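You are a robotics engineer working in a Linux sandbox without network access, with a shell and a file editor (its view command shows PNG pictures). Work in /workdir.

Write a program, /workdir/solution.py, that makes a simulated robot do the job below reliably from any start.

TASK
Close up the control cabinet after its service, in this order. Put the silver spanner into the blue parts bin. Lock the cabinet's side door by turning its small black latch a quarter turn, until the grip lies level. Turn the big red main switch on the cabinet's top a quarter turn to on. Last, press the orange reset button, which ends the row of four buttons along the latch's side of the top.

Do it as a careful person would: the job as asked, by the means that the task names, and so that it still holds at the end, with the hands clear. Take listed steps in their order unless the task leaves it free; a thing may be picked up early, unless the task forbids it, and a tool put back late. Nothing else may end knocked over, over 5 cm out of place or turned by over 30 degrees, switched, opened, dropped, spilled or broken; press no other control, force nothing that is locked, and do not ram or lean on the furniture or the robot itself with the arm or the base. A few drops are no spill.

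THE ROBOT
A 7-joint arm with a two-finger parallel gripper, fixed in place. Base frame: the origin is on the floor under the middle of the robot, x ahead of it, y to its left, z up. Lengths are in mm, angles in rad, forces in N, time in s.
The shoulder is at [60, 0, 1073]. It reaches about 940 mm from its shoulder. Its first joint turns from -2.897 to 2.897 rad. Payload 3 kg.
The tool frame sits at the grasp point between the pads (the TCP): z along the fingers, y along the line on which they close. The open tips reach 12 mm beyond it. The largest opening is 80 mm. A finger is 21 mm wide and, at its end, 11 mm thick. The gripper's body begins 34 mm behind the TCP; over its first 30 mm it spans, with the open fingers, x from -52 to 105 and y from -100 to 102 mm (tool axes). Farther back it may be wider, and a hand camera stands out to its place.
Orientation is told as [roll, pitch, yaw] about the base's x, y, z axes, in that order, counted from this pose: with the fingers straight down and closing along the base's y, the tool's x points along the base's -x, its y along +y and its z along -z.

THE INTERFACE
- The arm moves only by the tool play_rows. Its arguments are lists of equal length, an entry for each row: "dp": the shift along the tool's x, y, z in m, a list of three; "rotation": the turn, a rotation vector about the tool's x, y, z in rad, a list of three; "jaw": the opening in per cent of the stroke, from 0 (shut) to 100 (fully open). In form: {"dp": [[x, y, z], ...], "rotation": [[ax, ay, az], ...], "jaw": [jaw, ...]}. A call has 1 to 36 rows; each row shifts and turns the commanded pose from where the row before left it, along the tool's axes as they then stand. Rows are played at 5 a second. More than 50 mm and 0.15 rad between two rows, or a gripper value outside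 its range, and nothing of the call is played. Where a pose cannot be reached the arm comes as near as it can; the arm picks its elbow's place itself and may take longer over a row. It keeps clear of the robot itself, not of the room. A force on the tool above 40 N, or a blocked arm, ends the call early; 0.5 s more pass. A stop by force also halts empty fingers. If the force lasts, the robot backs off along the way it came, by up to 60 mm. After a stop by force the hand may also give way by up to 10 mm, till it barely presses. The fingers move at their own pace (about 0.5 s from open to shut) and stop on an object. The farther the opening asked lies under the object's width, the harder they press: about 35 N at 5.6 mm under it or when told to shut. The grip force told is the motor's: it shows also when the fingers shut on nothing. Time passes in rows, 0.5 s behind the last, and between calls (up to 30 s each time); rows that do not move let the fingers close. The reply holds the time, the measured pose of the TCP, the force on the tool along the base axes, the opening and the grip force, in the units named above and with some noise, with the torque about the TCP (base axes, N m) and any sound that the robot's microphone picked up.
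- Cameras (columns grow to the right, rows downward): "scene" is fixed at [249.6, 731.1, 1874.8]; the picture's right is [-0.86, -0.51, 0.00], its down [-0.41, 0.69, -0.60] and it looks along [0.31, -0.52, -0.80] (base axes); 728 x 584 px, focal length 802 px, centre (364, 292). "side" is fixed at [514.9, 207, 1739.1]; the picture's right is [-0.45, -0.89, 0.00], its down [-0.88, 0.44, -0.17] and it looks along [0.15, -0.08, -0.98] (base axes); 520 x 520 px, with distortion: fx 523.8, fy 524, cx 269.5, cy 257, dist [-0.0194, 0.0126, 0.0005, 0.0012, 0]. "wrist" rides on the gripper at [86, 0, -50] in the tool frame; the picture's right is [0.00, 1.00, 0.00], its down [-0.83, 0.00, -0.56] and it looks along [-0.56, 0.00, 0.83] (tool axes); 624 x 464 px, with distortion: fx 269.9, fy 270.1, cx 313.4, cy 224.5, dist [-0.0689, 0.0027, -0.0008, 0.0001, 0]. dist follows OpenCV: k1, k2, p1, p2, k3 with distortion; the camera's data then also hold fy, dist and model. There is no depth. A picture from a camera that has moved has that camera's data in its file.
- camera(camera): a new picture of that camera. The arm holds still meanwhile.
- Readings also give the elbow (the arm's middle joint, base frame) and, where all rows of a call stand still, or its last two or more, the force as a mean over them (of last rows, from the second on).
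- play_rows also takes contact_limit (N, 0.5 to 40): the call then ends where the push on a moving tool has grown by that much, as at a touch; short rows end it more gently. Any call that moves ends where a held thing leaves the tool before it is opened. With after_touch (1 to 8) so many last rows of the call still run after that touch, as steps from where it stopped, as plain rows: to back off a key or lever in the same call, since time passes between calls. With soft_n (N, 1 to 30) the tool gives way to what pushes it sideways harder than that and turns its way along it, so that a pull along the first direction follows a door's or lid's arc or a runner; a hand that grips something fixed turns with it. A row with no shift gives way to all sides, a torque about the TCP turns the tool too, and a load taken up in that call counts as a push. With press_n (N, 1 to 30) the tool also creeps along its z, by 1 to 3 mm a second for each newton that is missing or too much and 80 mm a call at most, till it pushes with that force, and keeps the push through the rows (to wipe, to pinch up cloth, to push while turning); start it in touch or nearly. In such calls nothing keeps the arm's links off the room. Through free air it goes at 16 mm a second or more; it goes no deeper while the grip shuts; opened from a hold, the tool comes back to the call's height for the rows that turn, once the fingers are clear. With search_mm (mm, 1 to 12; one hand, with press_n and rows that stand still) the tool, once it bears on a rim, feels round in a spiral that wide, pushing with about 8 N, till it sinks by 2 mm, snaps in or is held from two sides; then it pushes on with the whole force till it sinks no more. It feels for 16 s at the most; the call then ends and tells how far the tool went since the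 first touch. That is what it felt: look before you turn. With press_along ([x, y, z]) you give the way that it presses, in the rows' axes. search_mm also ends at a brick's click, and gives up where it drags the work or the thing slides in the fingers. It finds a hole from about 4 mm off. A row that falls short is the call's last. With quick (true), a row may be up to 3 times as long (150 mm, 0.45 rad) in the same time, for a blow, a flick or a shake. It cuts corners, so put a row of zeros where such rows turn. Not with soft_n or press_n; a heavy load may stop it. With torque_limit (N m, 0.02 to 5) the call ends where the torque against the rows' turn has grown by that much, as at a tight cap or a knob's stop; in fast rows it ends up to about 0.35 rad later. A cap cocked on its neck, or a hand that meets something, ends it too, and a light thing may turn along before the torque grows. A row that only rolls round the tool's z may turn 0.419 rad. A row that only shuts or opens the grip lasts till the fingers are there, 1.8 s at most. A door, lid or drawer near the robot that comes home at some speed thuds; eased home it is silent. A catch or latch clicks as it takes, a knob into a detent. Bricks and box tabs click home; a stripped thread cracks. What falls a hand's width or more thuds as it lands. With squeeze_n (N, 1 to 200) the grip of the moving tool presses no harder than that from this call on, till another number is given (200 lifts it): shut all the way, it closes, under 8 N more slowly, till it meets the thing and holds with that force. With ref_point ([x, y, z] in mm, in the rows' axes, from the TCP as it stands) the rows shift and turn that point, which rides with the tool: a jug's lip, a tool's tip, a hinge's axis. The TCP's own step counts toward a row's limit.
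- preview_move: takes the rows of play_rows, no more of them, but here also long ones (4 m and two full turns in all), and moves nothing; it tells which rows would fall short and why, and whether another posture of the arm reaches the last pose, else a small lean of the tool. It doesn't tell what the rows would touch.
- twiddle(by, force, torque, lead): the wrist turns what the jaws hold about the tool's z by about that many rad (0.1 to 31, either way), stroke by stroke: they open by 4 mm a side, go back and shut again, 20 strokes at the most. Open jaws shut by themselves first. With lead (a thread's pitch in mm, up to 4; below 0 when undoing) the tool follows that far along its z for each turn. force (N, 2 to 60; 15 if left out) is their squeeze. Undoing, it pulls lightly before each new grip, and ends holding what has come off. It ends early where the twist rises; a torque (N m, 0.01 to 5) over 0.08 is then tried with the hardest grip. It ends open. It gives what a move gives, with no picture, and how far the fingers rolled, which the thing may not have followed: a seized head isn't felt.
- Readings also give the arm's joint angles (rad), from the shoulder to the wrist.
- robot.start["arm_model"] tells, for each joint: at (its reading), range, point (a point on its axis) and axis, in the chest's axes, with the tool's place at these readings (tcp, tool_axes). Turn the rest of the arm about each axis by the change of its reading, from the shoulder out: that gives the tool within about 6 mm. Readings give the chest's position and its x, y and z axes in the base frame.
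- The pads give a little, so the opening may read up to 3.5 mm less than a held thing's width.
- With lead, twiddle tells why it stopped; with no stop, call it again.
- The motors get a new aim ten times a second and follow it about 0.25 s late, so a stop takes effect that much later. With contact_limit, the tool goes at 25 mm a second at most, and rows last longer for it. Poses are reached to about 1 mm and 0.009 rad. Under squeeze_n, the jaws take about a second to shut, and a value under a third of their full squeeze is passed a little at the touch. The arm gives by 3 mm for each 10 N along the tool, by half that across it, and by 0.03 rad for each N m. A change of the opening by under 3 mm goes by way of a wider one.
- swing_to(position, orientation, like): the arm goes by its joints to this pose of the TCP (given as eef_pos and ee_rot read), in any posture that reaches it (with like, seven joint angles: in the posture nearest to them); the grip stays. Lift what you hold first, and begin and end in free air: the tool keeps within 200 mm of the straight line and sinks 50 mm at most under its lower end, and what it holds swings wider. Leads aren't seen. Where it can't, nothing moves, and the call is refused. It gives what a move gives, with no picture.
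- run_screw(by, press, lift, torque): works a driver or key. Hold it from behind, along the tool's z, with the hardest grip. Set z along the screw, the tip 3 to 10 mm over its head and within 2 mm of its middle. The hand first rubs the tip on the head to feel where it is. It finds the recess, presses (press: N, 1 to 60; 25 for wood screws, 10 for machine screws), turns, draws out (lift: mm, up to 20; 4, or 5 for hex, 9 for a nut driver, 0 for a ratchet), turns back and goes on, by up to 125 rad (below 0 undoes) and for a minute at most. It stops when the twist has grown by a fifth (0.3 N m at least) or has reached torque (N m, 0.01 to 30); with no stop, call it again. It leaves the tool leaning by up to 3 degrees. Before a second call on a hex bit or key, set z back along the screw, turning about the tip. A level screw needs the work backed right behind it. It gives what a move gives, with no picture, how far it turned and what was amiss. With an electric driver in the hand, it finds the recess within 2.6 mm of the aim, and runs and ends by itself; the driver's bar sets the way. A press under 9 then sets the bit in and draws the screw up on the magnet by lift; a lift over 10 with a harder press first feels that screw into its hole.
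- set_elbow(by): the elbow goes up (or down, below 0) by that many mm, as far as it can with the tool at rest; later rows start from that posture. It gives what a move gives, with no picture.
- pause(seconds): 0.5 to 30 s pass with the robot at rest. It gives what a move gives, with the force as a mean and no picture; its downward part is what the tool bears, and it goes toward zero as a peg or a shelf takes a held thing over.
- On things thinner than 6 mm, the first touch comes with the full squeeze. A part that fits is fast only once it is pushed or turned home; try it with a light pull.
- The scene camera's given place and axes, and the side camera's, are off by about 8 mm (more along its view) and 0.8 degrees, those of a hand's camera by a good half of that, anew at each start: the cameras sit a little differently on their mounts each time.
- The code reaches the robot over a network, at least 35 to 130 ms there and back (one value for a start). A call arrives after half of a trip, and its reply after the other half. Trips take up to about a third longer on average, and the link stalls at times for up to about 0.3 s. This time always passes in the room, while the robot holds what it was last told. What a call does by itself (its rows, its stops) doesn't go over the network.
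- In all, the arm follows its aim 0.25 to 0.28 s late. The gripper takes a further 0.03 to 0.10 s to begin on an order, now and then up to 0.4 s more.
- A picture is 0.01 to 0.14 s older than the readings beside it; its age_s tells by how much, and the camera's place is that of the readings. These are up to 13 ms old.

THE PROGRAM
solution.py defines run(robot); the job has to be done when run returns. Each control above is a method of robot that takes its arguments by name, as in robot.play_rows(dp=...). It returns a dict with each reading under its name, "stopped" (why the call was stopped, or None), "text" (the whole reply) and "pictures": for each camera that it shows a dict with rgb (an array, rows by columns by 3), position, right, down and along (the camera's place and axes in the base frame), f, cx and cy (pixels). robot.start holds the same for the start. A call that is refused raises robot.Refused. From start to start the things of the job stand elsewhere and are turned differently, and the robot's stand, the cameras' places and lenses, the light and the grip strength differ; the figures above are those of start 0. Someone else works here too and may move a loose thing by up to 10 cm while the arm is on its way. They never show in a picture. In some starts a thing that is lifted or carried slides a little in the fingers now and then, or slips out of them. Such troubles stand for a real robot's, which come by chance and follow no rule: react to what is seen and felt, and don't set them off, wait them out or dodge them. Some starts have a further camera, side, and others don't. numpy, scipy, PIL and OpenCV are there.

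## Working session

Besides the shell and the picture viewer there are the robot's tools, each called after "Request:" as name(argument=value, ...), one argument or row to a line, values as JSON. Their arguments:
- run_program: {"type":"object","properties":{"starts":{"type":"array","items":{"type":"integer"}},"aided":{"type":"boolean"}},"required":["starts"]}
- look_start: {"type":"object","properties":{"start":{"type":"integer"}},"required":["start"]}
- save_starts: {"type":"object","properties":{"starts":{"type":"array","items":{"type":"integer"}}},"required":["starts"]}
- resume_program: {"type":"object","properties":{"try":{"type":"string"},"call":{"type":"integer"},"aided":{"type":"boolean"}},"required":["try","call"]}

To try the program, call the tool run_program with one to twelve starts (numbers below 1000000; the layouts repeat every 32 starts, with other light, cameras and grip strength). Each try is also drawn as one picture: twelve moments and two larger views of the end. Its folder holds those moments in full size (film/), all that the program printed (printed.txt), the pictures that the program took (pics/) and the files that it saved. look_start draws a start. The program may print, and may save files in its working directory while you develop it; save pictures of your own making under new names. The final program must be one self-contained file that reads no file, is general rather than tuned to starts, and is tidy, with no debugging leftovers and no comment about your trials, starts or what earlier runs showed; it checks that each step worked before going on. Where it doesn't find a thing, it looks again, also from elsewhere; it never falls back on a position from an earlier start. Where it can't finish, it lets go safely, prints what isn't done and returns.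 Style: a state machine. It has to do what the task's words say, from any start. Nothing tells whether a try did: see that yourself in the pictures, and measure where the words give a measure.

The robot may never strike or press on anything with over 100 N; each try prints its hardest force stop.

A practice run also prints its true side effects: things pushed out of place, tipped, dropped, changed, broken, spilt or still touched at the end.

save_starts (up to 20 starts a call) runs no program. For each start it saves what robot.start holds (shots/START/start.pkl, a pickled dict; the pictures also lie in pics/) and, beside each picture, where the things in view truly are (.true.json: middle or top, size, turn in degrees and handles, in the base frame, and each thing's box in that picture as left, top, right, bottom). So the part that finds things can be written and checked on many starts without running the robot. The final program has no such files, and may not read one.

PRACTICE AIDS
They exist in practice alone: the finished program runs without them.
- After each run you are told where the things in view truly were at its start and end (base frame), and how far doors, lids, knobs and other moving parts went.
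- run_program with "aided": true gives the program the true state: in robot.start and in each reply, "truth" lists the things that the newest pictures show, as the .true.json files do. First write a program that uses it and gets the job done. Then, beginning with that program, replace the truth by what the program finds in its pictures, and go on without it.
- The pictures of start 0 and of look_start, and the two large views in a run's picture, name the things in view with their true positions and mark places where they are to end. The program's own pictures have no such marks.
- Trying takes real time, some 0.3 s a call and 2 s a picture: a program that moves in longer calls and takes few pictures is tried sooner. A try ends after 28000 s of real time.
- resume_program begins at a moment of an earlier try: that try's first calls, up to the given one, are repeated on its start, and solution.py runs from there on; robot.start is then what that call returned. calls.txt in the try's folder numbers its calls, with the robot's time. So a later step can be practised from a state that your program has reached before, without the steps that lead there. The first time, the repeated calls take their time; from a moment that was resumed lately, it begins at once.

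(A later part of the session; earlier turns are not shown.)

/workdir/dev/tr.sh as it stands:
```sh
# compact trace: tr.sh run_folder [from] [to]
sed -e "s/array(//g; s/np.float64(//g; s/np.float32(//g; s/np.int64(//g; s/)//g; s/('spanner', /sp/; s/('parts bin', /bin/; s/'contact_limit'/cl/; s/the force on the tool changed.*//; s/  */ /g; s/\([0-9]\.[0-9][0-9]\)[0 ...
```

```bash
cd /workdir; sh dev/tr.sh runs/015_start53 | sed -n '/^TURN_LATCH/,$p' | sed 's/ q \[.*\] t / t /' | grep -v "^ pic\|swing" | cut -c1-150; sh dev/tr.sh runs/015_start21 | sed 's/ q \[.*\] t / t /' | grep -B9 "^|-24,0" | cut -c1-200; sh dev/tr.sh runs/015_start53 | sed 's/ q \[.*\] t / t /' | grep -B2 MOVED | cut -c1-150
```

```text
TURN_LATCH
 read_grip 0.0
 play_ 2 [-204.3 2. -143.5] F [0.4, -0.3, 1.0] T 0.03 open 47.7 t 103.3 
 play_ 2 {cl: 6} [-177. 1.1 -144.3] F [0.4, 0.3, 0.2] T 0.01 open 47.7 t 105.2 
 play_ 20 {cl: 10} [-175.1 -22.2 -142. ] F [-0.8, 3.9, 2.7] T 0.12 open 47.9 t 109.8 
 play_ 2 {cl: 6} [-174.7 -25.6 -129.4] F [0.3, -0.3, -0.1] T 0.02 open 47.8 t 111.2 
 play_ 2 {'squeeze_n': 15} [-174.9 -25.6 -129.5] F [0.4, 0.1, 0.2] T 0.07 open 10.3 G 17.8 t 114.3 
 play_ 2 {'squeeze_n': 15} [-174.9 -25.6 -129.5] F [0.1, -0.4, 0.1] T 0.03 open 10.3 G 18.1 t 115.3 
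 play_ 2 [-174.9 -25.6 -129.5] F [-0.1, -0.1, -0.4] T 0.04 open 48.3 t 116.5 
 play_ 2 [-203.3 -26.1 -130.2] F [0.8, 0.1, 0.1] T 0.01 open 48.3 t 117.5 
 play_ 3 [-204.7 11.1 -141.7] F [0.4, -0.3, -0.1] T 0.05 open 48.3 t 118.6 
TURN_LATCH
 read_grip 90.0
 play_ 12 [-202.5 13.1 239.3] F [0.8, 0.0, -0.4] T 0.04 open 48.3 t 121.8 
REACH_SWITCH
 play_ 2 [ 0. 0.1 280.3] F [0.0, -0.4, -0.5] T 0.04 open 48.3 t 127.8 
 play_ 7 [ 0.8 2.8 99.5] F [0.1, 0.2, -0.1] T 0.04 open 48.3 t 129.8 
TURN_SWITCH
 read_grip 0.0
 play_ 2 [ 0.8 2.9 99.8] F [-0.2, -0.5, -0.2] T 0.05 open 48.3 t 131.0 
 play_ 3 {cl: 6} [ 0.1 1.7 43.2] F [-0.3, 0.4, 0.1] T 0.02 open 48.3 t 134.3 
 play_ 2 {'squeeze_n': 200} [-0.7 1.1 43.3] F [-1.9, -1.0, 0.8] T 0.28 open 13.2 G 37.9 t 135.6 
 play_ 2 {'squeeze_n': 200} [-0.7 1.1 43.3] F [-2.7, -2.4, 0.8] T 0.29 open 13.2 G 37.8 t 136.6 
 play_ 24 {'torque_limit': 1.2} [ 1.1 1.2 43.1] F [5.0, 1.0, 3.5] T 0.64 open 13.2 G 38.2 t 142.0 ['heard: click'] 
 play_ 2 [ 1.1 1.2 43.1] F [0.3, 0.3, 0.0] T 0.03 open 47.8 t 143.6 
 play_ 3 [-1.3 0.6 98.5] F [0.3, -0.7, 0.0] T 0.02 open 47.8 t 144.8 
TURN_SWITCH
 read_grip 93.0
PRESS_RESET
 play_ 6 [ 1.4 -0.3 214.4] F [0.1, -0.1, 0.1] T 0.01 open 0.0 G 27.0 t 146.9 
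 play_ 2 [-95.1 -35.8 215.2] F [-0.1, 0.2, -0.5] T 0.04 open 0.0 G 26.8 t 149.5 
 play_ 6 [-96.9 -34.6 62.1] F [1.5, 0.6, -0.3] T 0.05 open 0.0 G 26.8 t 151.2 
 play_ 2 {cl: 4} [-97.4 -35.4 32.4] F [-0.3, 0.5, 0.3] T 0.07 open 0.0 G 26.9 t 153.2 
 play_ 18 {cl: 8} [-94.4 -36.4 26.5] F [-1.5, -0.2, 3.1] T 0.01 open 0.0 G 27.3 t 157.1 ['heard: click', "stopped in row 16: 
 play_ 9 [-95. -34.9 213.3] F [-0.5, 0.7, 0.3] T 0.02 open 0.0 G 26.7 t 159.5 
The cabinet is closed up.
 play_ 2 {'squeeze_n': 200} [-31.1 161.4 12.3] F [-0.8, -0.5, 3.1] T 0.15 open 12.4 G 31.1 t 142.9 
 play_ 2 {'squeeze_n': 200} [-31.1 161.3 12.3] F [-1.8, -1.8, 5.9] T 0.1 open 12.4 G 30.6 t 143.9 
 play_ 3 [-31.3 160.8 61.2] F [-0.1, -0.5, 0.1] T 0.04 open 0.2 G 23.0 t 145.1 inhand [20. -6. 57.] vs [24. 0. 7.] tilt 1 vs 0
 pic 28 sp[-19., 177., 4., 35., 1.] bin[-52., 438., 62., 12., 0.]
 play_ 2 [-30.6 161. 63.8] F [0.3, 0.6, 2.0] T 0.02 open 0.2 G 22.3 t 145.9 ['stopped in row 2: the held thing left the tool; the commanded pose is now the
 play_ 2 [-32.7 160.7 58.5] F [0.1, -0.5, 0.3] T 0.04 open 0.2 G 22.8 t 146.8 inhand [21. -5. 54.] vs [24. 0. 7.] tilt 1 vs 0
 play_ 2 [-33. 160.1 89.1] F [-0.2, -0.7, -0.5] T 0.05 open 0.2 G 22.5 t 147.8 inhand [22. -5. 85.] vs [24. 0. 7.] tilt 1 vs 0
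 play_ 2 [-32.6 160.5 58.9] F [-0.3, 0.9, -0.2] T 0.05 open 0.2 G 23.0 t 148.7 inhand [21. -5. 55.] vs [24. 0. 7.] tilt 1 vs 0
 pic 29 sp[-19., 177., 4., 35., 1.] bin[-52., 438., 62., 12., 0.]
|-24,0 o12.4 G31 fz5.9 dz-46 tilt1>1 o0.2
 swing 0 [-10.3 173.6 215.4] F [0.3, 0.5, -0.5] T 0.04 open 79.9 t 34.1 
 play_ 2 [-10.2 173.1 215. ] F [-0.3, -0.9, -0.5] T 0.02 open 29.9 t 35.5 
 play_ 6 [-11.6 175.8 70.4] F [0.1, -0.5, -0.2] T 0.02 open 29.9 t 37.2 MOVED spanner [41. 41. 0.]
 play_ 3 {cl: 5} [-11.2 173.6 21.3] F [0.8, 0.4, 2.1] T 0.04 open 29.9 t 40.1 MOVED spanner [23. 24. 0.]
```

```bash
cd /workdir && wc -l src/*.py dev/harness.py && cat src/a_head.py src/b_arm.py
```

```text
   96 src/a_head.py
  173 src/b_arm.py
  181 src/c_see.py
  193 src/d_things.py
  224 src/e_plan.py
  353 src/f_job.py
   54 dev/harness.py
 1274 total
"""Close up the control cabinet: stow the spanner, lock the door, switch on, press reset.

Lengths are in mm and poses are 4 x 4 matrices. Once the cabinet is found, all work is
done in the cabinet frame: origin on the top under the main switch, x across the top away
from the latch's door, y along the rows of buttons toward the free end of the top, z up.
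"""
import contextlib
import functools
import itertools
import warnings
from collections import Counter, namedtuple
from enum import Enum, auto

import cv2
import numpy as np
from scipy.optimize import least_squares
from scipy.spatial.transform import Rotation

# ---------------------------------------------------------------- shapes of the things

LAMPS = [(colour, side * 95, y) for side in (-1, 1)
         for colour, y in (("red", 8), ("yellow", 58), ("green", 108))]
LAMP_HEIGHT, LAMP_RADIUS = 9.5, 14
LABELS = [(side * 59.1, y, 19.05, 13.5) for side in (-1, 1) for y in (-35.9, 8.2, 58.3, 108.4)]
LABELS.append((0, -53.9, 36.1, 7))
RESET_BUTTON = (-95, -36, 16)
TOP_X, TOP_Y = (-128, 141), (-76, 580)
BIN_RIM, BIN_FOOT, BIN_HEIGHT = (75, 117.5), (70, 112), 125
SPANNER_RING, SPANNER_HEAD, SPANNER_THICKNESS = (-76, 10.5), (72, 14), 6
SPANNER_SHANK = [(-67, 6), (0, 6.4), (35, 7.3), (60, 9.3)]


class Unfinished(Exception):
    """The job cannot be carried on; the message says why."""


# ---------------------------------------------------------------- geometry

def shift(x=0.0, y=0.0, z=0.0):
    pose = np.eye(4)
    pose[:3, 3] = x, y, z
    return pose


def spin(vector):
    pose = np.eye(4)
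    pose[:3, :3] = Rotation.from_rotvec(vector).as_matrix()
    return pose


def turn(axis, degrees):
    return spin(np.eye(3)["xyz".index(axis)] * np.radians(degrees))


def flat(x, y, yaw):
    """A place on the top, turned by yaw degrees."""
    return shift(x, y) @ turn("z", yaw)


FINGERS_DOWN = np.diag([-1.0, 1.0, -1.0, 1.0])


def hand_pose(x, y, z, yaw, lean=0):
    """Fingers down and leaning toward yaw, with the hand camera behind them."""
    return shift(x, y, z) @ turn("z", yaw) @ turn("y", -lean) @ FINGERS_DOWN


def heading(poses):
    """The yaw (rad) that is left of a hand's pose when it is tipped back to fingers down."""
    return np.arctan2(-poses[..., 1, 0] - poses[..., 0, 1], poses[..., 1, 1] - poses[..., 0, 0])


def apply(pose, points):
    return np.asarray(points, float) @ pose[:3, :3].T + pose[:3, 3]


def difference(a, b):
    """Shift (outer axes) and rotation vector (axes of a) that lead from pose a to pose b."""
    return b[:3, 3] - a[:3, 3], Rotation.from_matrix(a[:3, :3].T @ b[:3, :3]).as_rotvec()


def between(a, b, step, angle):
    """Evenly spaced poses after a, up to and including b."""
    move, rotation = difference(a, b)
    count = int(max(1, np.ceil(np.linalg.norm(move) / step), np.ceil(np.linalg.norm(rotation) / angle)))
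    return [shift(*move * k / count) @ a @ spin(rotation * k / count) for k in range(1, count + 1)]


def corners(half_x, half_y, z=0.0):
    return np.array([(half_x, half_y, z), (-half_x, half_y, z), (-half_x, -half_y, z), (half_x, -half_y, z)])


def grid(*axes):
    return np.stack(np.meshgrid(*axes, indexing="ij"), -1)


# ---------------------------------------------------------------- the arm

WRIST_BEHIND_TCP, WRIST_OFFSET, STRETCH = 207, 88, 708


class Kinematics:
    """The arm's model, for many sets of joint angles at once (base frame)."""

    def __init__(self, start):
        model, chest = start["arm_model"], np.array(start["chest position"])
        self.rest, self.limits = np.array(model["at"]), np.array(model["range"])
        self.points, self.axes = np.array(model["point"]) + chest, np.array(model["axis"])
        self.axes /= np.linalg.norm(self.axes, axis=1)[:, None]
        self.tool = shift(*np.array(model["tcp"]) + chest)
        self.tool[:3, :3] = np.transpose(model["tool_axes"])
        self.shoulder = self.points[1]

    def forward(self, joints):
        """The tool's poses, and a point on each joint's axis with its direction."""
        pose, points, axes = np.tile(np.eye(4), (len(joints), 1, 1)), [], []
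        for i, (point, axis) in enumerate(zip(self.points, self.axes)):
            points.append(pose[:, :3, :3] @ point + pose[:, :3, 3])
            axes.append(pose[:, :3, :3] @ axis)
            angle, cross = (joints[:, i] - self.rest[i])[:, None, None], np.cross(np.eye(3), axis)
            pose[:, :3, :3] = pose[:, :3, :3] @ (
                np.eye(3) + np.sin(angle) * cross + (1 - np.cos(angle)) * (cross @ cross))
            pose[:, :3, 3] = points[-1] - pose[:, :3, :3] @ point
        return pose @ self.tool, np.stack(points, 1), np.stack(axes, 1)

    def inverse(self, goals, seeds, rounds=40):
        """Joint angles for the goals, and whether they reach them with room at the joints' ends."""
        joints = np.array(seeds, float)
        low, high = self.limits[:, 0] + 0.2, self.limits[:, 1] - 0.2
        low[3] = 0.75
        for _ in range(rounds):
            pose, points, axes = self.forward(joints)
            twist = Rotation.from_matrix(goals[..., :3, :3] @ pose[:, :3, :3].transpose(0, 2, 1))
            error = np.hstack([(goals[..., :3, 3] - pose[:, :3, 3]) / 300, twist.as_rotvec()])
            jacobian = np.concatenate([np.cross(axes, pose[:, None, :3, 3] - points) / 300, axes], 2)
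            damping = np.eye(6) * (1e-4 + 0.05 * (error ** 2).sum(1))[:, None, None]
            change = jacobian @ np.linalg.solve(jacobian.transpose(0, 2, 1) @ jacobian + damping, error[..., None])
            joints = joints + change[..., 0]
            inside = ((joints > low) & (joints < high)).all(1)
            joints = np.clip(joints, low, high)
        return joints, inside & (np.linalg.norm(error, axis=1) < 0.003)

    def wrist(self, goals):
        return goals[:, :3, 3] - WRIST_BEHIND_TCP * goals[:, :3, 2] - self.shoulder

    def within_reach(self, goals):
        wrist = self.wrist(goals)
        along = (wrist * goals[:, :3, 2]).sum(1)
        across = np.linalg.norm(np.cross(wrist, goals[:, :3, 2]), axis=1)
        return np.hypot(along, across - WRIST_OFFSET) < STRETCH

    def roll(self, goals):
        """About where the last joint stands for goals with the fingers more or less down."""
        wrist, middle = self.wrist(goals), self.limits[6].mean()
        return (np.arctan2(wrist[:, 1], wrist[:, 0]) - heading(goals) - middle + np.pi) % (2 * np.pi) - np.pi + middle

    def overhand(self, goals):
        """Elbow-up postures for such goals."""
        wrist = self.wrist(goals)
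        seeds = np.tile([0, 0.5, 0, 1.7, 0, 0.8, 0], (len(goals), 1))
        seeds[:, 0], seeds[:, 6] = np.arctan2(wrist[:, 1], wrist[:, 0]), self.roll(goals)
        return self.inverse(goals, seeds, 25)

    def beside(self, goal):
        """An elbow-up posture for a goal with the fingers about level and pointing to the arm's right."""
        wrist = self.wrist(goal[None])[0]
        return self.inverse(goal[None], [[np.arctan2(wrist[1], wrist[0]), 0.4, 0.1, 2.2, -1.5, 1.6, 1.1]])[0][0]

    def balls(self, joints):
        """Centres and radii of balls that cover the forearm and the wrist."""
        pose, points, axes = self.forward(joints)
        wrist, along, side = points[:, 4], axes[:, 4], axes[:, 5]
        balls = [(wrist + side * s - along * a, r) for s, a, r in (
            (0, 0, 52), (40, 0, 52), (75, 0, 52), (80, 60, 42), (75, 120, 40), (45, 180, 45), (0, 260, 60))]
        balls += [(pose[:, :3, 3] - pose[:, :3, 2] * back, 45) for back in (160, 207, 245)]
        return np.stack([centre for centre, _ in balls], 1), np.array([r for _, r in balls])


def measured_pose(reading):
    pose = shift(*reading["eef_pos"])
    pose[:3, :3] = Rotation.from_euler("xyz", reading["ee_rot"]).as_matrix()
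    return pose @ FINGERS_DOWN


class Arm:
    """Moves the tool through poses given in the working frame."""

    def __init__(self, robot):
        self.robot, self.reading = robot, robot.start
        self.model = Kinematics(robot.start)
        self.frame = np.eye(4)
        self.commanded = measured_pose(robot.start)
        self.jaw = 80
        self.clicks = 0

    @property
    def pose(self):
        return np.linalg.inv(self.frame) @ self.commanded

    @property
    def opening(self):
        return self.reading["opening"]

    def note(self, reading, goal=None):
        """Takes in a reply, and tells whether the move ran to its end."""
        self.reading = reading
        self.clicks += any(line.startswith("heard") and "click" in line for line in reading["text"].split("\n"))
        arrived = not reading["stopped"] and "out of reach" not in reading["text"]
        self.commanded = self.frame @ goal if arrived and goal is not None else measured_pose(reading)
        return arrived

    def rows(self, poses):
        steps = [np.linalg.inv(a) @ b for a, b in zip([self.pose] + poses, poses)]
        return {"dp": [(step[:3, 3] / 1000).tolist() for step in steps],
                "rotation": [Rotation.from_matrix(step[:3, :3]).as_rotvec().tolist() for step in steps],
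                "jaw": [self.jaw / 0.8] * len(steps)}

    def follow(self, poses, **options):
        """Plays the poses as rows and comes to rest. False if the arm was stopped or fell short."""
        poses = list(poses) + [poses[-1]]
        for i in range(0, len(poses), 36):
            part = poses[i:i + 36]
            reply = self.robot.play_rows(**self.rows(part), **options)
            if not self.note(reply, None if "press_n" in options else part[-1]):
                return False
        return True

    def move(self, goal, step=35, angle=0.12, **options):
        return self.follow(between(self.pose, goal, step, angle), **options)

    def grip(self, opening, **options):
        """Sets the fingers and waits till they are there or have stopped on something."""
        self.jaw = opening
        for count in range(4):
            before = self.opening
            self.move(self.pose, **options)
            if abs(self.opening - opening) < 1.5 or (count and abs(self.opening - before) < 0.7):
                return

    def carry(self, goal):
        """The way to the goal with the fingers down, turning round the side that the last joint allows."""
        start = self.pose
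        yaw_a, yaw_b = heading(start), heading(goal)
        roll_a, roll_b = self.model.roll(self.frame @ np.array([start, goal]))
        yaw_b += 2 * np.pi * np.round((roll_a - roll_b - yaw_b + yaw_a) / (2 * np.pi))
        move, rotation = difference(start, goal @ spin([0, 0, yaw_b - yaw_a]))
        count = int(1 + max(np.linalg.norm(move) / 20, (np.linalg.norm(rotation) + abs(yaw_b - yaw_a)) / 0.11))
        return np.array([shift(*move * t) @ start @ spin(rotation * t) @ spin([0, 0, (yaw_a - yaw_b) * t])
                         for t in np.linspace(0, 1, count + 1)])

    def posture(self, goal):
        """An elbow-up posture for the goal, or None."""
        joints, reached = self.model.overhand(self.frame @ goal[None])
        return joints[0] if reached[0] else None

    def swing(self, goal, joints):
        """Goes by the joints to the goal, in the given posture."""
        pose = self.frame @ goal @ FINGERS_DOWN
        with warnings.catch_warnings():
            warnings.simplefilter("ignore")
            angles = Rotation.from_matrix(pose[:3, :3]).as_euler("xyz")
        try:
            reply = self.robot.swing_to(position=pose[:3, 3].tolist(), orientation=angles.tolist(),
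                                        like=joints.tolist())
        except self.robot.Refused:
            return False
        return self.note(reply, goal) and self.move(goal)
```

```bash
cd /workdir && cat src/c_see.py
```

```text
# ---------------------------------------------------------------- pictures

class View:
    """One picture, with its camera placed in the working frame."""

    def __init__(self, picture):
        self.rgb = np.ascontiguousarray(picture["rgb"])
        self.lens = np.array([[picture["f"], 0, picture["cx"]],
                              [0, picture.get("fy", picture["f"]), picture["cy"]], [0, 0, 1]], float)
        self.dist = np.array(picture.get("dist", np.zeros(5)), float)
        left, _, right = np.linalg.svd(np.column_stack([picture["right"], picture["down"], picture["along"]]))
        self.given = shift(*picture["position"])
        self.given[:3, :3] = left @ right
        self.pose = self.given
        self.grey = self.rgb.astype(np.float32).mean(2)
        smooth = cv2.GaussianBlur(self.rgb.astype(np.float32), (0, 0), 0.6)
        self.blue = (smooth[..., 2] - smooth[..., :2].max(2)) / (smooth[..., 2] + 15)

    def place(self, frame, mount):
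        """Puts the camera into a frame, corrected by its mount's shift (mm) and turn (mrad)."""
        self.pose = np.linalg.inv(frame) @ self.given @ shift(*mount[:3]) @ spin(mount[3:] / 1000)

    def project(self, points):
        local = (np.asarray(points, float) - self.pose[:3, 3]) @ self.pose[:3, :3]
        depth = np.maximum(local[..., 2], 1e-6)
        x, y = np.clip(local[..., 0] / depth, -3, 3), np.clip(local[..., 1] / depth, -3, 3)
        k1, k2, p1, p2, k3 = self.dist
        r2 = np.minimum(x * x + y * y, 3.5)
        gain = 1 + r2 * (k1 + r2 * (k2 + r2 * k3))
        bent = np.stack([x * gain + 2 * p1 * x * y + p2 * (r2 + 2 * x * x),
                         y * gain + p1 * (r2 + 2 * y * y) + 2 * p2 * x * y], -1)
        return bent * self.lens.diagonal()[:2] + self.lens[:2, 2]

    def shows(self, pixels):
        """Which pixels lie in the part of the hand camera's picture that the fingers leave free."""
        limit = self.rgb.shape[1] - 4, self.lens[1, 2] + 0.2 * self.lens[1, 1]
        return ((pixels > 3) & (pixels < limit)).all(-1)

    def rays(self, pixels):
        ideal = cv2.undistortPointsIter(np.reshape(pixels, (-1, 1, 2)).astype(float), self.lens, self.dist,
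                                        None, None, (3, 30, 1e-9))[:, 0]
        return np.column_stack([ideal, np.ones(len(ideal))]) @ self.pose[:3, :3].T


def sample(image, pixels):
    """The image's values at any array of pixel positions; zero outside the picture."""
    pixels = np.asarray(pixels, np.float32)
    table = pixels.reshape(len(pixels), -1, 2)
    return cv2.remap(image, table, None, cv2.INTER_LINEAR).reshape(pixels.shape[:-1])


def find_edges(view, image, points, tangents, outward, reach, least):
    """Looks across model edges for the strongest outward rise of the image, within reach pixels.

    Returns which edges were found, where they lie in the picture, and their normals there."""
    pixels = view.project(points)
    along = view.project(points + tangents) - pixels
    along /= np.linalg.norm(along, axis=1)[:, None] + 1e-9
    normals = along[:, ::-1] * [1, -1]
    normals *= np.sign(((view.project(points + outward) - pixels) * normals).sum(1))[:, None]
    steps = np.arange(-reach - 1, reach + 1.01, 0.25)
    strip = (pixels[:, None, None] + normals[:, None, None] * steps[:, None, None]
             + along[:, None, None] * np.arange(-2, 3)[:, None])
    profile = sample(image, strip).mean(2)
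    rise = profile[:, 8:] - profile[:, :-8]
    best, rows = rise[:, 1:-1].argmax(1) + 1, np.arange(len(points))
    before, peak, after = (rise[rows, best + k] for k in (-1, 0, 1))
    offset = steps[4 + best] + 0.25 * np.clip((before - after) / (2 * (before - 2 * peak + after) - 1e-6), -1, 1)
    border = reach + 4
    inside = ((pixels > border) & (pixels < np.array(image.shape[::-1]) - border)).all(1)
    found = inside & (peak > least) & (peak >= before) & (peak >= after)
    return found, pixels + normals * offset[:, None], normals


# ---------------------------------------------------------------- finding the cabinet

def colour_spots(view):
    """Centres and areas of compact green, yellow and red spots."""
    hsv = cv2.cvtColor(cv2.GaussianBlur(view.rgb, (0, 0), 0.7), cv2.COLOR_RGB2HSV_FULL).astype(np.float32)
    hue, saturation, value = hsv[..., 0] * 360 / 256, hsv[..., 1] / 255, hsv[..., 2] / 255
    hues = {"green": (hue > 135) & (hue < 195), "yellow": (hue > 28) & (hue < 64), "red": (hue > 330) | (hue < 10)}
    spots = {}
    for colour, levels in (("green", (0.25, 0.45)), ("yellow", (0.4, 0.55, 0.7)), ("red", (0.3, 0.5))):
        rows = []
        for level in levels:
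            mask = hues[colour] & (saturation > level) & (value > 0.25)
            _, _, stats, centres = cv2.connectedComponentsWithStats(mask.astype(np.uint8))
            for (_, _, width, height, area), centre in zip(stats[1:], centres[1:]):
                compact = 25 < area < 12000 and area > 0.55 * width * height and 0.3 < width / height < 3.3
                if compact and all(np.hypot(*centre - row[:2]) > 3 for row in rows):
                    rows.append((*centre, area))
        spots[colour] = np.reshape(rows, (-1, 3))
    return spots


def spot_cabinet(view):
    """Finds the pattern of coloured buttons in one picture.

    Returns the cabinet's pose in the view's frame and the matched (button, pixel) pairs, or None."""
    seen = {}
    for colour, spots in colour_spots(view).items():
        if len(spots):
            rays = view.rays(spots[:, :2])
            down = rays[:, 2] < -0.25
            # Where each ray is at unit depth under the camera, and the depth at which a button looks that big.
            depth = -rays[:, 2] * view.lens[0, 0] * LAMP_RADIUS * np.sqrt(np.pi / spots[:, 2])
            seen[colour] = ((rays[:, 0] + 1j * rays[:, 1]) / -rays[:, 2])[down], depth[down], spots[down, :2]
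    lamps = [(colour, complex(x, y)) for colour, x, y in LAMPS if colour in seen and len(seen[colour][0])]
    best, best_score = None, 0
    for (colour_a, a), (colour_b, b) in itertools.combinations(lamps, 2):
        if a.real == b.real:
            continue
        at_a, at_b = (part.ravel() for part in np.meshgrid(seen[colour_a][0], seen[colour_b][0]))
        scale = (at_b - at_a + 1e-9) / (b - a)
        origin = at_a - scale * a
        misses, nearest = [], []
        for colour, lamp in lamps:
            places, depth, _ = seen[colour]
            miss = abs((origin + scale * lamp)[:, None] - places) / abs(scale)[:, None]
            miss[abs(np.log(depth * abs(scale)[:, None])) > 0.6] = np.inf
            misses.append(miss.min(1))
            nearest.append(miss.argmin(1))
        scores = np.clip(1 - (np.array(misses) / 9) ** 2, 0, 1)
        i = scores.sum(0).argmax()
        if scores[:, i].sum() > best_score:
            best_score = scores[:, i].sum()
            best = [(lamp, seen[colour][0][k[i]], seen[colour][2][k[i]])
                    for (colour, lamp), k, score in zip(lamps, nearest, scores[:, i]) if score > 0]
    if best_score < 4.2:
        return None
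    scale, origin = np.polyfit([lamp for lamp, _, _ in best], [place for _, place, _ in best], 1)
    centre = view.pose[:3, 3] + np.array([origin.real, origin.imag, -1]) / abs(scale) - [0, 0, LAMP_HEIGHT]
    pairs = [((lamp.real, lamp.imag, LAMP_HEIGHT), pixel) for lamp, _, pixel in best]
    return shift(*centre) @ turn("z", np.angle(scale, deg=True)), pairs


def label_edges():
    points, outward = [], []
    for (x, y, half_x, half_y), side, part in itertools.product(LABELS, (-1, 1), (-0.5, 0.5)):
        points += [(x + side * half_x, y + part * half_y, -1), (x + part * half_x, y + side * half_y, -1)]
        outward += [(side, 0, 0), (0, side, 0)]
    return np.array(points, float), np.cross([0, 0, 1.0], outward), np.array(outward, float)


def calibrate(views, rough):
    """Fits the cabinet's pose and the hand camera's mount to the buttons, then to the labels' edges.

    Returns both, or None if too little of the panel fits."""
    spread = np.array([40, 40, 40, 5, 5, 5, 5, 9, 9, 9])

    def place(x):
        frame = rough @ shift(*x[:3]) @ turn("z", x[3])
        for view in views:
            view.place(frame, x[4:])
        return frame, x[4:]

    def solve(x, misfit, noise):
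        def residuals(x):
            place(x)
            return np.concatenate(misfit() + [x / spread * noise * 0.5])
        x = least_squares(residuals, x, loss="soft_l1", f_scale=noise, x_scale=spread).x
        place(x)
        return x

    def button_misfit():
        return [(view.project(buttons) - pixels).ravel() for view, buttons, pixels in sightings]

    def label_misfit():
        return [((view.project(points) - at) * normals).sum(1)[found] for view, (found, at, normals) in zip(views, edges)]

    sightings = [(view, *map(np.array, zip(*found[1]))) for view in views if (found := spot_cabinet(view))]
    if len(sightings) < 2:
        return None
    x = solve(np.zeros(len(spread)), button_misfit, 1.0)
    points, tangents, outward = label_edges()
    for reach in (4, 2, 1.5):
        edges = [find_edges(view, view.grey, points, tangents, outward, reach, 15) for view in views]
        x = solve(x, label_misfit, 0.2)
    return place(x) if sum((abs(misfit) < 0.6).sum() >= 30 for misfit in label_misfit()) >= 3 else None
```

```bash
cd /workdir && cat src/d_things.py
```

```text
# ---------------------------------------------------------------- finding the bin

def bin_edges():
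    """Points on the bin's rim and upright edges, their directions, and the normals of the two faces there."""
    rim, foot = corners(BIN_RIM[0] - 0.7, BIN_RIM[1] - 0.7, BIN_HEIGHT), corners(*BIN_FOOT)
    walls = np.array([(0, 1, -0.04), (-1, 0, -0.04), (0, -1, -0.04), (1, 0, -0.04)])
    edges = []
    for i in range(4):
        for a, b, other in ((rim[i], rim[(i + 1) % 4], (0, 0, 1)), (rim[i], foot[i], walls[i - 1])):
            length = np.linalg.norm(b - a)
            edges += [(a + (b - a) * s / length, (b - a) / length, walls[i], other) for s in np.arange(10, length - 12, 10)]
    return map(np.array, zip(*edges))


def fit_bin(views, place, reaches=(12, 6, 3)):
    """Pulls the bin's outline onto the blue edges.

    Returns its place (x, y, yaw), the share of the outline's points in view that fit, and their number."""
    points, tangents, face_a, face_b = bin_edges()

    def misfit(place):
        outline = apply(flat(*place), points)
        return np.concatenate([((view.project(outline) - at) * normals).sum(1)[found] for view, found, at, normals in edges])

    for reach in reaches:
        pose, edges, expected = flat(*place), [], 0
        for view in views:
            sight = apply(np.linalg.inv(pose), view.pose[:3, 3]) - points
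            outline = ((sight * face_a).sum(1) * (sight * face_b).sum(1) < 0) & view.shows(view.project(apply(pose, points)))
            found, at, normals = find_edges(view, -np.maximum(view.blue, 0), apply(pose, points), tangents @ pose[:3, :3].T,
                                            (face_a + face_b) @ pose[:3, :3].T, reach, 0.04)
            edges.append((view, found & outline, at, normals))
            expected += outline.sum()
        before = np.array(place, float)
        place = least_squares(lambda x: np.concatenate([misfit(x), (x - before) * 0.1]), before,
                              loss="cauchy", f_scale=reach / 3).x
    return place, (abs(misfit(place)) < 2).sum() / max(expected, 12), expected


def find_bin(views):
    """The bin's place (x, y, yaw), or None: tries its outline all over the top, for blue inside and none outside."""
    cell, corner = 5, np.array([-300, -50, 0])
    space = corner + cell * grid(range(125), range(155), range(28))
    blue = []
    for view in views:
        pixels = view.project(space)
        blue.append(np.where(view.shows(pixels), np.clip(sample(view.blue, pixels), 0.1, 0.5), np.nan).ravel())
    points, _, face_a, face_b = bin_edges()
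    centres = grid(np.arange(*TOP_X, 10), np.arange(130, TOP_Y[1] - 20, 10), [0]).reshape(-1, 3)
    guesses = []
    for yaw in range(0, 180, 6):
        sides = [apply(turn("z", yaw), points + depth * (face_a + face_b)) + centres[:, None] for depth in (-7, 7)]
        inner, outer = (np.ravel_multi_index(np.round((side - corner) / cell).astype(int).T, space.shape[:3]) for side in sides)
        match = sum(np.nansum(part[inner] - part[outer], 0) for part in blue)
        guesses.append((match.max(), (*centres[match.argmax(), :2], yaw)))
    fits = [fit_bin(views, guess) for _, guess in sorted(guesses, reverse=True)[:6]]
    place, support, _ = max(fits, key=lambda fit: fit[1] * np.sqrt(fit[2]))
    return place if support > 0.55 else None


# ---------------------------------------------------------------- finding the spanner

def spanner_outline():
    """Points about 2 mm apart on the spanner's outline, and its normals there, as complex numbers."""
    along = np.arange(SPANNER_SHANK[0][0] + 2, SPANNER_SHANK[-1][0], 2)
    half = np.interp(along, *zip(*SPANNER_SHANK))
    points, normals = [along + 1j * half, along - 1j * half], [np.full(2 * len(along), 1j)]
    for centre, radius, first, last in ((*SPANNER_RING, 40, 320), (SPANNER_RING[0], 7, 0, 360),
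                                        (*SPANNER_HEAD, 50, 135), (*SPANNER_HEAD, 225, 310)):
        arc = np.exp(1j * np.arange(np.radians(first), np.radians(last), 2 / radius))
        points.append(centre + radius * arc)
        normals.append(arc)
    return np.concatenate(points), np.concatenate(normals)


def bare_top(points):
    """Which points lie on the top and off its labels and controls."""
    x, y = points[..., 0], points[..., 1]
    bare = (x > TOP_X[0] + 3) & (x < TOP_X[1] - 4) & (y > TOP_Y[0] + 4) & (y < TOP_Y[1]) & (np.maximum(abs(x), abs(y)) > 38)
    for centre_x, centre_y, half_x, half_y in LABELS:
        bare &= (abs(x - centre_x) > half_x + 3) | (abs(y - centre_y) > half_y + 3)
        bare &= np.hypot(abs(x) - 95, y - centre_y) > LAMP_RADIUS + 4
    return bare


def edge_field(views, plane, visible):
    """How clearly the views show an edge at each point of a 1 mm grid, with twice its normal's angle as phase.

    Also returns which points were seen at all."""
    field, seen = np.zeros(plane.shape[:2], complex), np.zeros(plane.shape[:2])
    for view in views:
        pixels = view.project(plane)
        image = np.log(cv2.GaussianBlur(sample(view.grey, pixels), (0, 0), 0.8) + 20)
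        slope_x, slope_y = np.gradient(image)
        slope = slope_x + 1j * slope_y
        weight = visible(view, pixels) / np.linalg.norm(plane - view.pose[:3, 3], axis=-1) ** 2
        field += weight * slope ** 2 / (abs(slope) ** 2 + 0.03 ** 2)
        seen += weight
    return field / (seen + 1e-12), seen > 0


def best_fit(field, seen, outline, places):
    """Of the places (row, column, degrees), the one where the outline fits the edge field best.

    Returns it with the mean fit of the part that was seen, and that part's share of the outline."""
    (points, normals), phase = outline, np.exp(1j * np.radians(places[:, 2:]))
    at, wanted = places[:, :1] + 1j * places[:, 1:2] + points * phase, (normals * phase) ** 2
    real, imag, share = (sample(part.astype(np.float32), np.stack([at.imag, at.real], -1))
                         for part in (field.real, field.imag, seen))
    fit, share = (real * wanted.real + imag * wanted.imag).mean(1), share.mean(1)
    best = fit.argmax()
    return places[best], fit[best] / max(share[best], 0.1), share[best]


def spanner_guesses(field):
    """Rough places (row, column, degrees) where the edge field looks most like the spanner."""
    points, normals = spanner_outline()
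    coarse = [cv2.GaussianBlur(part.astype(np.float32), (0, 0), 1.3)[::2, ::2] for part in (field.real, field.imag)]
    guesses = []
    for yaw in range(0, 360, 3):
        phase = np.exp(1j * np.radians(yaw))
        kernel, cells = np.zeros((91, 91), complex), np.round(points * phase / 2) + 45 + 45j
        np.add.at(kernel, (cells.real.astype(int), cells.imag.astype(int)), (normals * phase) ** 2)
        match = sum(cv2.filter2D(image, -1, part.astype(np.float32), borderType=cv2.BORDER_CONSTANT)
                    for image, part in zip(coarse, (kernel.real, kernel.imag)))
        i, j = np.unravel_index(match.argmax(), match.shape)
        guesses.append((match[i, j], (2 * i, 2 * j, yaw)))
    return [guess for _, guess in sorted(guesses, reverse=True)[:6]]


def find_spanner(views, bin_place, near=None):
    """The spanner's best place (x, y, yaw) on the top, how well it fits, and how much of it is in view."""
    plane = grid(np.arange(TOP_X[0] - 20, TOP_X[1] + 20), np.arange(*TOP_Y), [4.0])[:, :, 0]
    origin, bare = plane[0, 0] * [1, 1, 0], bare_top(plane)
    rim, foot = corners(BIN_RIM[0] + 4, BIN_RIM[1] + 4, BIN_HEIGHT + 2), corners(BIN_FOOT[0] + 4, BIN_FOOT[1] + 4)
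    ends = apply(flat(*bin_place), np.concatenate([rim, foot]))
    body = np.linspace(ends[:, None], ends[None], 12).reshape(-1, 3)

    def visible(view, pixels):
        ahead = body[(body - view.pose[:3, 3]) @ view.pose[:3, 2] > 15]
        shadow = np.zeros(view.grey.shape, np.float32)
        if len(ahead):
            cv2.fillConvexPoly(shadow, cv2.convexHull(view.project(ahead).astype(np.int32)), 1)
        return bare & view.shows(pixels) & (sample(shadow, pixels) == 0)

    field, seen = edge_field(views, plane, visible)
    guesses = spanner_guesses(field) if near is None else [near - origin]
    around = grid(np.arange(-4, 4.1), np.arange(-4, 4.1), np.arange(-3, 3.1, 0.5)).reshape(-1, 3)
    place, fit, share = best_fit(field, seen, spanner_outline(), np.concatenate([around + guess for guess in guesses]))
    return place + origin, fit, share


def spanner_in_bin(view, bin_place):
    """Whether something long, slim and not blue shows inside the bin."""
    pose = flat(*bin_place)
    floor = grid(np.arange(-BIN_FOOT[0], BIN_FOOT[0]), np.arange(-BIN_FOOT[1], BIN_FOOT[1]), [8.0])[:, :, 0]
    eye = apply(np.linalg.inv(pose), view.pose[:3, 3])
    at_rim = floor + (eye - floor) * (BIN_HEIGHT - 8) / (eye[2] - 8)
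    pixels = view.project(apply(pose, floor))
    inside = view.shows(pixels) & (abs(at_rim[..., :2]) < np.subtract(BIN_RIM, 4)).all(-1)
    if not inside.any():
        return False
    blue = sample(view.blue, pixels)
    pale = (inside & (blue < 0.55 * np.median(blue[inside]))).astype(np.uint8)
    contours, _ = cv2.findContours(cv2.morphologyEx(pale, cv2.MORPH_CLOSE, np.ones((7, 7))),
                                   cv2.RETR_EXTERNAL, cv2.CHAIN_APPROX_SIMPLE)
    sizes = [sorted(cv2.minAreaRect(contour)[1]) for contour in contours]
    return any(6 < width < 60 and length > 80 for width, length in sizes)


# ---------------------------------------------------------------- reading the latch and the switch

# A grip's face: origin on the pivot, z into the cabinet, x along the grip before it is turned.
Grip = namedtuple("Grip", "face half_width ends")
LATCH = Grip(shift(-178, -26, -130) @ turn("y", 90) @ turn("z", 180), 5, (-23, 22))
SWITCH = Grip(hand_pose(0, 0, 48, 135), 6, (-18, 26))


def read_grip(view, grip):
    """How far the grip stands turned (degrees), or None if it is not to be made out."""
    steps = np.arange(-45.0, 46)
    plane = apply(grip.face, grid(steps, steps, [0])[:, :, 0])
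    field, seen = edge_field([view], plane, lambda view, pixels: sample(np.ones_like(view.grey), pixels) > 0.99)
    along = np.arange(grip.ends[0] + 3, grip.ends[1] - 2, 1.5)
    across = np.arange(-3, 3.1, 1.5) * 1j
    points = np.concatenate([along + 1j * grip.half_width, along - 1j * grip.half_width,
                             across + grip.ends[0], across + grip.ends[1]])
    normals = np.concatenate([np.full(2 * len(along), 1j), np.ones(2 * len(across))])
    places = grid(np.arange(41, 49.1), np.arange(41, 49.1), np.arange(-20, 110.1)).reshape(-1, 3)
    place, fit, _ = best_fit(field, seen, (points, normals), places)
    return place[2] if fit > 0.35 else None
```

```bash
cd /workdir && cat src/e_plan.py
```

```text
# ---------------------------------------------------------------- planning the moves on the top

SAFE_HEIGHT = 215
GRASP_OPENING, RELEASE_OPENING = 30, 40


def box_points(xs, ys, zs, spacing=11):
    """Points on the surface of a box, given its range along each axis."""
    axes = [np.linspace(a, b, int(np.ceil(abs(b - a) / spacing)) + 1) for a, b in (xs, ys, zs)]
    points = grid(*axes).reshape(-1, 3)
    return points[((points == points.min(0)) | (points == points.max(0))).any(1)]


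def finger_points(opening):
    inner = opening / 2
    finger = np.concatenate([box_points((-10.5, 10.5), (inner, inner + 11), (-8, 12), 7),
                             box_points((-10.5, 10.5), (inner + 8, inner + 26), (-34, -20))])
    return np.concatenate([finger, finger * [1, -1, 1]])


HAND_POINTS = np.concatenate([
    box_points((-22, 22), (-102, 102), (-70, -34)), box_points((-32, 32), (-102, 102), (-105, -70), 14),
    box_points((-52, -30), (-18, 18), (-80, -42)), box_points((70, 112), (-17, 17), (-80, -42)),
    box_points((30, 70), (-10, 10), (-100, -62)), box_points((-45, 45), (-45, 45), (-160, -100), 15),
    box_points((-32, 32), (-90, 90), (-150, -105), 16)])
SPANNER_POINTS = np.concatenate([box_points((-87, 60), (-10, 10), (0, 7)), box_points((60, 87), (-15, 15), (0, 7))])
FIXTURES = [  # centre x, y, half sizes and height
    (0, 0, 33, 33, 12), (0, 0, 25, 25, 52), (-95, 36, 15, 87, 13), (95, 36, 15, 87, 13),
    (-95, -36, 16, 16, 18), (95, -36, 16, 16, 18), (120, 520, 45, 45, 95), (0, 680, 200, 100, 900)]


class Relief:
    """Heights of everything on the top, grown by a margin. Straight above it the way is free."""

    CELL, ORIGIN, SHAPE = 2, np.array([-500, -350]), (500, 600)

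    def __init__(self, bin_place, margin):
        self.heights = np.zeros(self.SHAPE, np.float32)
        blocks = [(shift(x, y), *sizes) for x, y, *sizes in FIXTURES]
        for side in (-1, 1) if bin_place is not None else ():
            blocks += [(flat(*bin_place) @ shift(x=side * (BIN_RIM[0] - 4)), 4, BIN_RIM[1], BIN_HEIGHT),
                       (flat(*bin_place) @ shift(y=side * (BIN_RIM[1] - 5)), BIN_RIM[0], 5, BIN_HEIGHT)]
        for pose, half_x, half_y, height in sorted(blocks, key=lambda block: block[3]):
            cells = (apply(pose, corners(half_x + margin, half_y + margin))[:, :2] - self.ORIGIN) / self.CELL
            cv2.fillConvexPoly(self.heights, np.round(cells[:, ::-1] * 16).astype(np.int32), height + margin, shift=4)

    def under(self, points):
        cells = np.clip(np.round((points[..., :2] - self.ORIGIN) / self.CELL).astype(int), 0, np.array(self.SHAPE) - 1)
        return self.heights[cells[..., 0], cells[..., 1]]

    def room(self, poses, points):
        """For each pose, how far the points could sink before they meet something."""
        poses, result = np.reshape(poses, (-1, 4, 4)), []
        for i in range(0, len(poses), 500):
            placed = points @ poses[i:i + 500, :3, :3].transpose(0, 2, 1) + poses[i:i + 500, None, :3, 3]
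            result.append((placed[..., 2] - self.under(placed)).min(1))
        return np.concatenate(result or [[]])


def tip_height(lean):
    """The TCP's height over a surface that the leaning finger tips just touch."""
    return 12 * np.cos(np.radians(lean)) + 10.5 * abs(np.sin(np.radians(lean)))


def raised(poses, height=SAFE_HEIGHT):
    poses = np.array(poses)
    poses[..., 2, 3] = height
    return poses


def offsets(step, longest):
    """Level shifts, the shortest first."""
    table = grid(*[np.arange(-longest, longest + 1, step)] * 2, [0]).reshape(-1, 3)
    length = np.linalg.norm(table, axis=1)
    return table[length.argsort()][np.sort(length) <= longest][1:]


def on_top(points, inset):
    return ((points[..., 0] > TOP_X[0] + inset) & (points[..., 0] < TOP_X[1] - inset)
            & (points[..., 1] > TOP_Y[0] + inset) & (points[..., 1] < TOP_Y[1] - inset))


GRASPS = np.array([hand_pose(along, 0, tip_height(lean), yaw, lean) for along, yaw, lean in sorted(
    itertools.product(range(-48, 49, 12), (0, 180), range(-40, 41, 10)), key=lambda g: abs(g[0]) + 2 * abs(g[2]))])
PRESSES = np.array([shift(along, 0, SPANNER_THICKNESS) @ hand_pose(0, 0, 0, yaw, lean) @ shift(-10.5 * np.sign(lean), 0, -12)
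                    for along, yaw, lean in sorted(
    itertools.product(range(-56, 57, 14), range(0, 360, 15), range(-40, 41, 10)), key=lambda p: abs(p[0]) + 2 * abs(p[2]))])
RIM_GRIPS = np.array([hand_pose(side * (BIN_RIM[0] - 3), along, BIN_HEIGHT - depth, yaw, lean)
                      for lean in (0, 10, -10, 20, -20, 30, -30) for depth in (12, 4)
                      for along in (0, 30, -30, 60, -60, 85, -85) for side in (-1, 1) for yaw in (90, 270)])

BIN_MOUTH = np.array([shift(x, y) @ turn("y", roll) @ hand_pose(0, 0, 0, yaw + skew, lean) for x, y, roll, yaw, skew, lean
                      in itertools.product((-32, -16, 0, 16, 32), range(-80, 81, 20), range(-36, 37, 18), (90, 270),
                                           (-14, 0, 14), range(-40, 41, 10))])
BALL_UNDERSIDE = np.array([(r * np.cos(a), r * np.sin(a), -np.sqrt(1 - r * r))
                           for r in (0.3, 0.7, 1) for a in np.radians(range(0, 360, 24))])

Plan = namedtuple("Plan", "action pose shift", defaults=[None])


class Planner:
    """Chooses how to get the spanner into the bin. The hand comes and goes straight from above."""

    def __init__(self, arm, bin_place, margin):
        self.arm, self.bin_place, self.margin = arm, bin_place, margin
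        self.relief = Relief(bin_place, margin)

    def reachable(self, poses):
        """Which poses the arm can take, and come down to, with its wrist clear of the things."""
        model, frame = self.arm.model, self.arm.frame
        good = model.within_reach(frame @ poses)
        if good.any():
            joints, reached = model.overhand(frame @ poses[good])
            reached &= model.inverse(frame @ raised(poses[good]), joints, 12)[1]
            reached &= (joints[:, 6] > model.limits[6, 0] + 0.45) & (joints[:, 6] < model.limits[6, 1] - 0.45)
            centres, radii = model.balls(joints)
            points = apply(np.linalg.inv(frame), centres)[:, :, None] + radii[:, None, None] * BALL_UNDERSIDE
            good[good] = reached & (points[..., 2] > self.relief.under(points)).all((1, 2))
        return good

    def free(self, poses, opening):
        """Which poses keep the hand off everything but the top under the finger tips."""
        free = self.relief.room(poses, finger_points(opening)) > -1
        free[free] = self.relief.room(poses[free], HAND_POINTS) > 5
        return free

    def grasps(self, spanner):
        """Free and reachable grasps across the shank, the steadiest first."""
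        poses = flat(*spanner) @ GRASPS
        poses = poses[self.free(poses, GRASP_OPENING)]
        return poses[self.reachable(poses)]

    def over_bin(self):
        """Poses within reach with the fingers in the bin's mouth, each as low as the hand allows."""
        poses = shift(z=BIN_HEIGHT) @ flat(*self.bin_place) @ BIN_MOUTH
        poses = poses[self.arm.model.within_reach(self.arm.frame @ poses)]
        poses[:, 2, 3] -= self.relief.room(poses, np.concatenate([HAND_POINTS, finger_points(RELEASE_OPENING)]))
        return poses[poses[:, 2, 3] < SAFE_HEIGHT - 25]

    def release(self, held, start):
        """The pose that brings the spanner, held so in the tool's frame, gently into the bin, and its cost."""
        poses = self.over_bin.copy()
        local = np.linalg.inv(flat(*self.bin_place)) @ poses @ held
        body = corners(87, 15, 3) @ local[:, :3, :3].transpose(0, 2, 1) + local[:, None, :3, 3]
        lift = np.maximum(18 - body[..., 2].min(1), 0)
        poses[:, 2, 3] += lift
        slack = (BIN_FOOT - abs(body[..., :2])).min((1, 2))
        twist = abs(self.arm.model.roll(self.arm.frame @ poses) - self.arm.model.roll(self.arm.frame @ start[None]))
        cost = (local[:, 2, 3] + 0.5 * body[..., 2].min(1) + 1.5 * lift + 2 * np.maximum(30 - slack, 0)
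                + 8 * twist + 40 * (1 + poses[:, 2, 2]))
        order = [i for i in cost.argsort() if slack[i] > 12]
        for i in range(0, len(order), 60):
            reached = self.reachable(poses[order[i:i + 60]])
            if reached.any():
                best = order[i + reached.argmax()]
                return poses[best], cost[best]
        return None, np.inf

    def grasp(self, spanner, choice=1):
        """The best grasp from which the spanner can be put into the bin, if there are that many to choose from."""
        poses = self.grasps(spanner)
        if len(poses) < choice:
            return None
        poses = poses[:16]
        costs = [self.release(np.linalg.inv(pose) @ flat(*spanner), pose)[1] + 0.4 * np.hypot(*pose[:2, 3] - spanner[:2])
                 + 70 * np.hypot(*pose[:2, 2]) for pose in poses]
        return Plan(State.GRASP, poses[np.argmin(costs)]) if min(costs) < np.inf else None

    def drag(self, spanner):
        """The shortest slide of the spanner, under the shut finger tips, to where it can be grasped."""
        presses = flat(*spanner) @ PRESSES
        presses = presses[self.free(presses, 0)]
        presses = presses[self.reachable(presses)][:80]
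        tight, body = Relief(self.bin_place, 3), apply(flat(*spanner), SPANNER_POINTS)
        touching, roomy = tight.under(body) > 0, Planner(self.arm, self.bin_place, 2 * self.margin - 5)
        for way in offsets(10, 130) if len(presses) else []:
            path = np.linspace(way / 8, way, 8)
            if not on_top(np.add(spanner, way), 40) or tight.under(body[~touching] + path[:, None]).any():
                continue
            if roomy.free(shift(*way) @ flat(*spanner) @ GRASPS, GRASP_OPENING).sum() < 4:
                continue
            poses = presses[on_top(presses[:, :3, 3] + way, 10)]
            for part in path:
                poses = poses[self.free(shift(*part) @ poses, 0)]
            poses = poses[self.reachable(shift(*way) @ poses)]
            if len(poses) and roomy.grasp(spanner + way, 4):
                return Plan(State.DRAG, poses[0], way)
        return None

    def rim_grip(self, way):
        """A grip on a long wall of the bin by which it can be slid that way."""
        poses = flat(*self.bin_place) @ RIM_GRIPS
        poses = poses[self.relief.room(poses, HAND_POINTS) > 0]
        poses = poses[self.reachable(poses)]
        poses = poses[Planner(self.arm, self.bin_place + way, self.margin).reachable(shift(*way) @ poses)]
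        return Plan(State.SLIDE_BIN, poses[0], way) if len(poses) else None

    def make_room(self, spanner):
        """The shortest slide of the bin that frees the spanner."""
        fixed = Relief(None, 10)
        foot = apply(flat(*self.bin_place), box_points(*[(-half, half) for half in BIN_RIM], (0, 0)))
        body = apply(np.linalg.inv(flat(*self.bin_place)) @ flat(*spanner), SPANNER_POINTS)
        for way in offsets(15, 135):
            path = np.linspace(way / 8, way, 8)[:, None]
            inside = (abs(body - apply(turn("z", -self.bin_place[2]), path))[..., :2] < BIN_FOOT).all(-1)
            if not on_top(self.bin_place + way, 55) or inside.any() or fixed.under(foot + path).any():
                continue
            if Planner(self.arm, self.bin_place + way, self.margin).grasp(spanner, 4) and (plan := self.rim_grip(way)):
                return plan
        return None


def plan_for(arm, bin_place, spanner):
    """The next step toward grasping the spanner: the least intrusive one with the widest margin."""
    for margin in (10, 5):
        planner = Planner(arm, bin_place, margin)
        if not planner.reachable(planner.over_bin[::7]).any():
            continue
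        if plan := planner.grasp(spanner) or planner.drag(spanner) or planner.make_room(spanner):
            return plan
    return None
```

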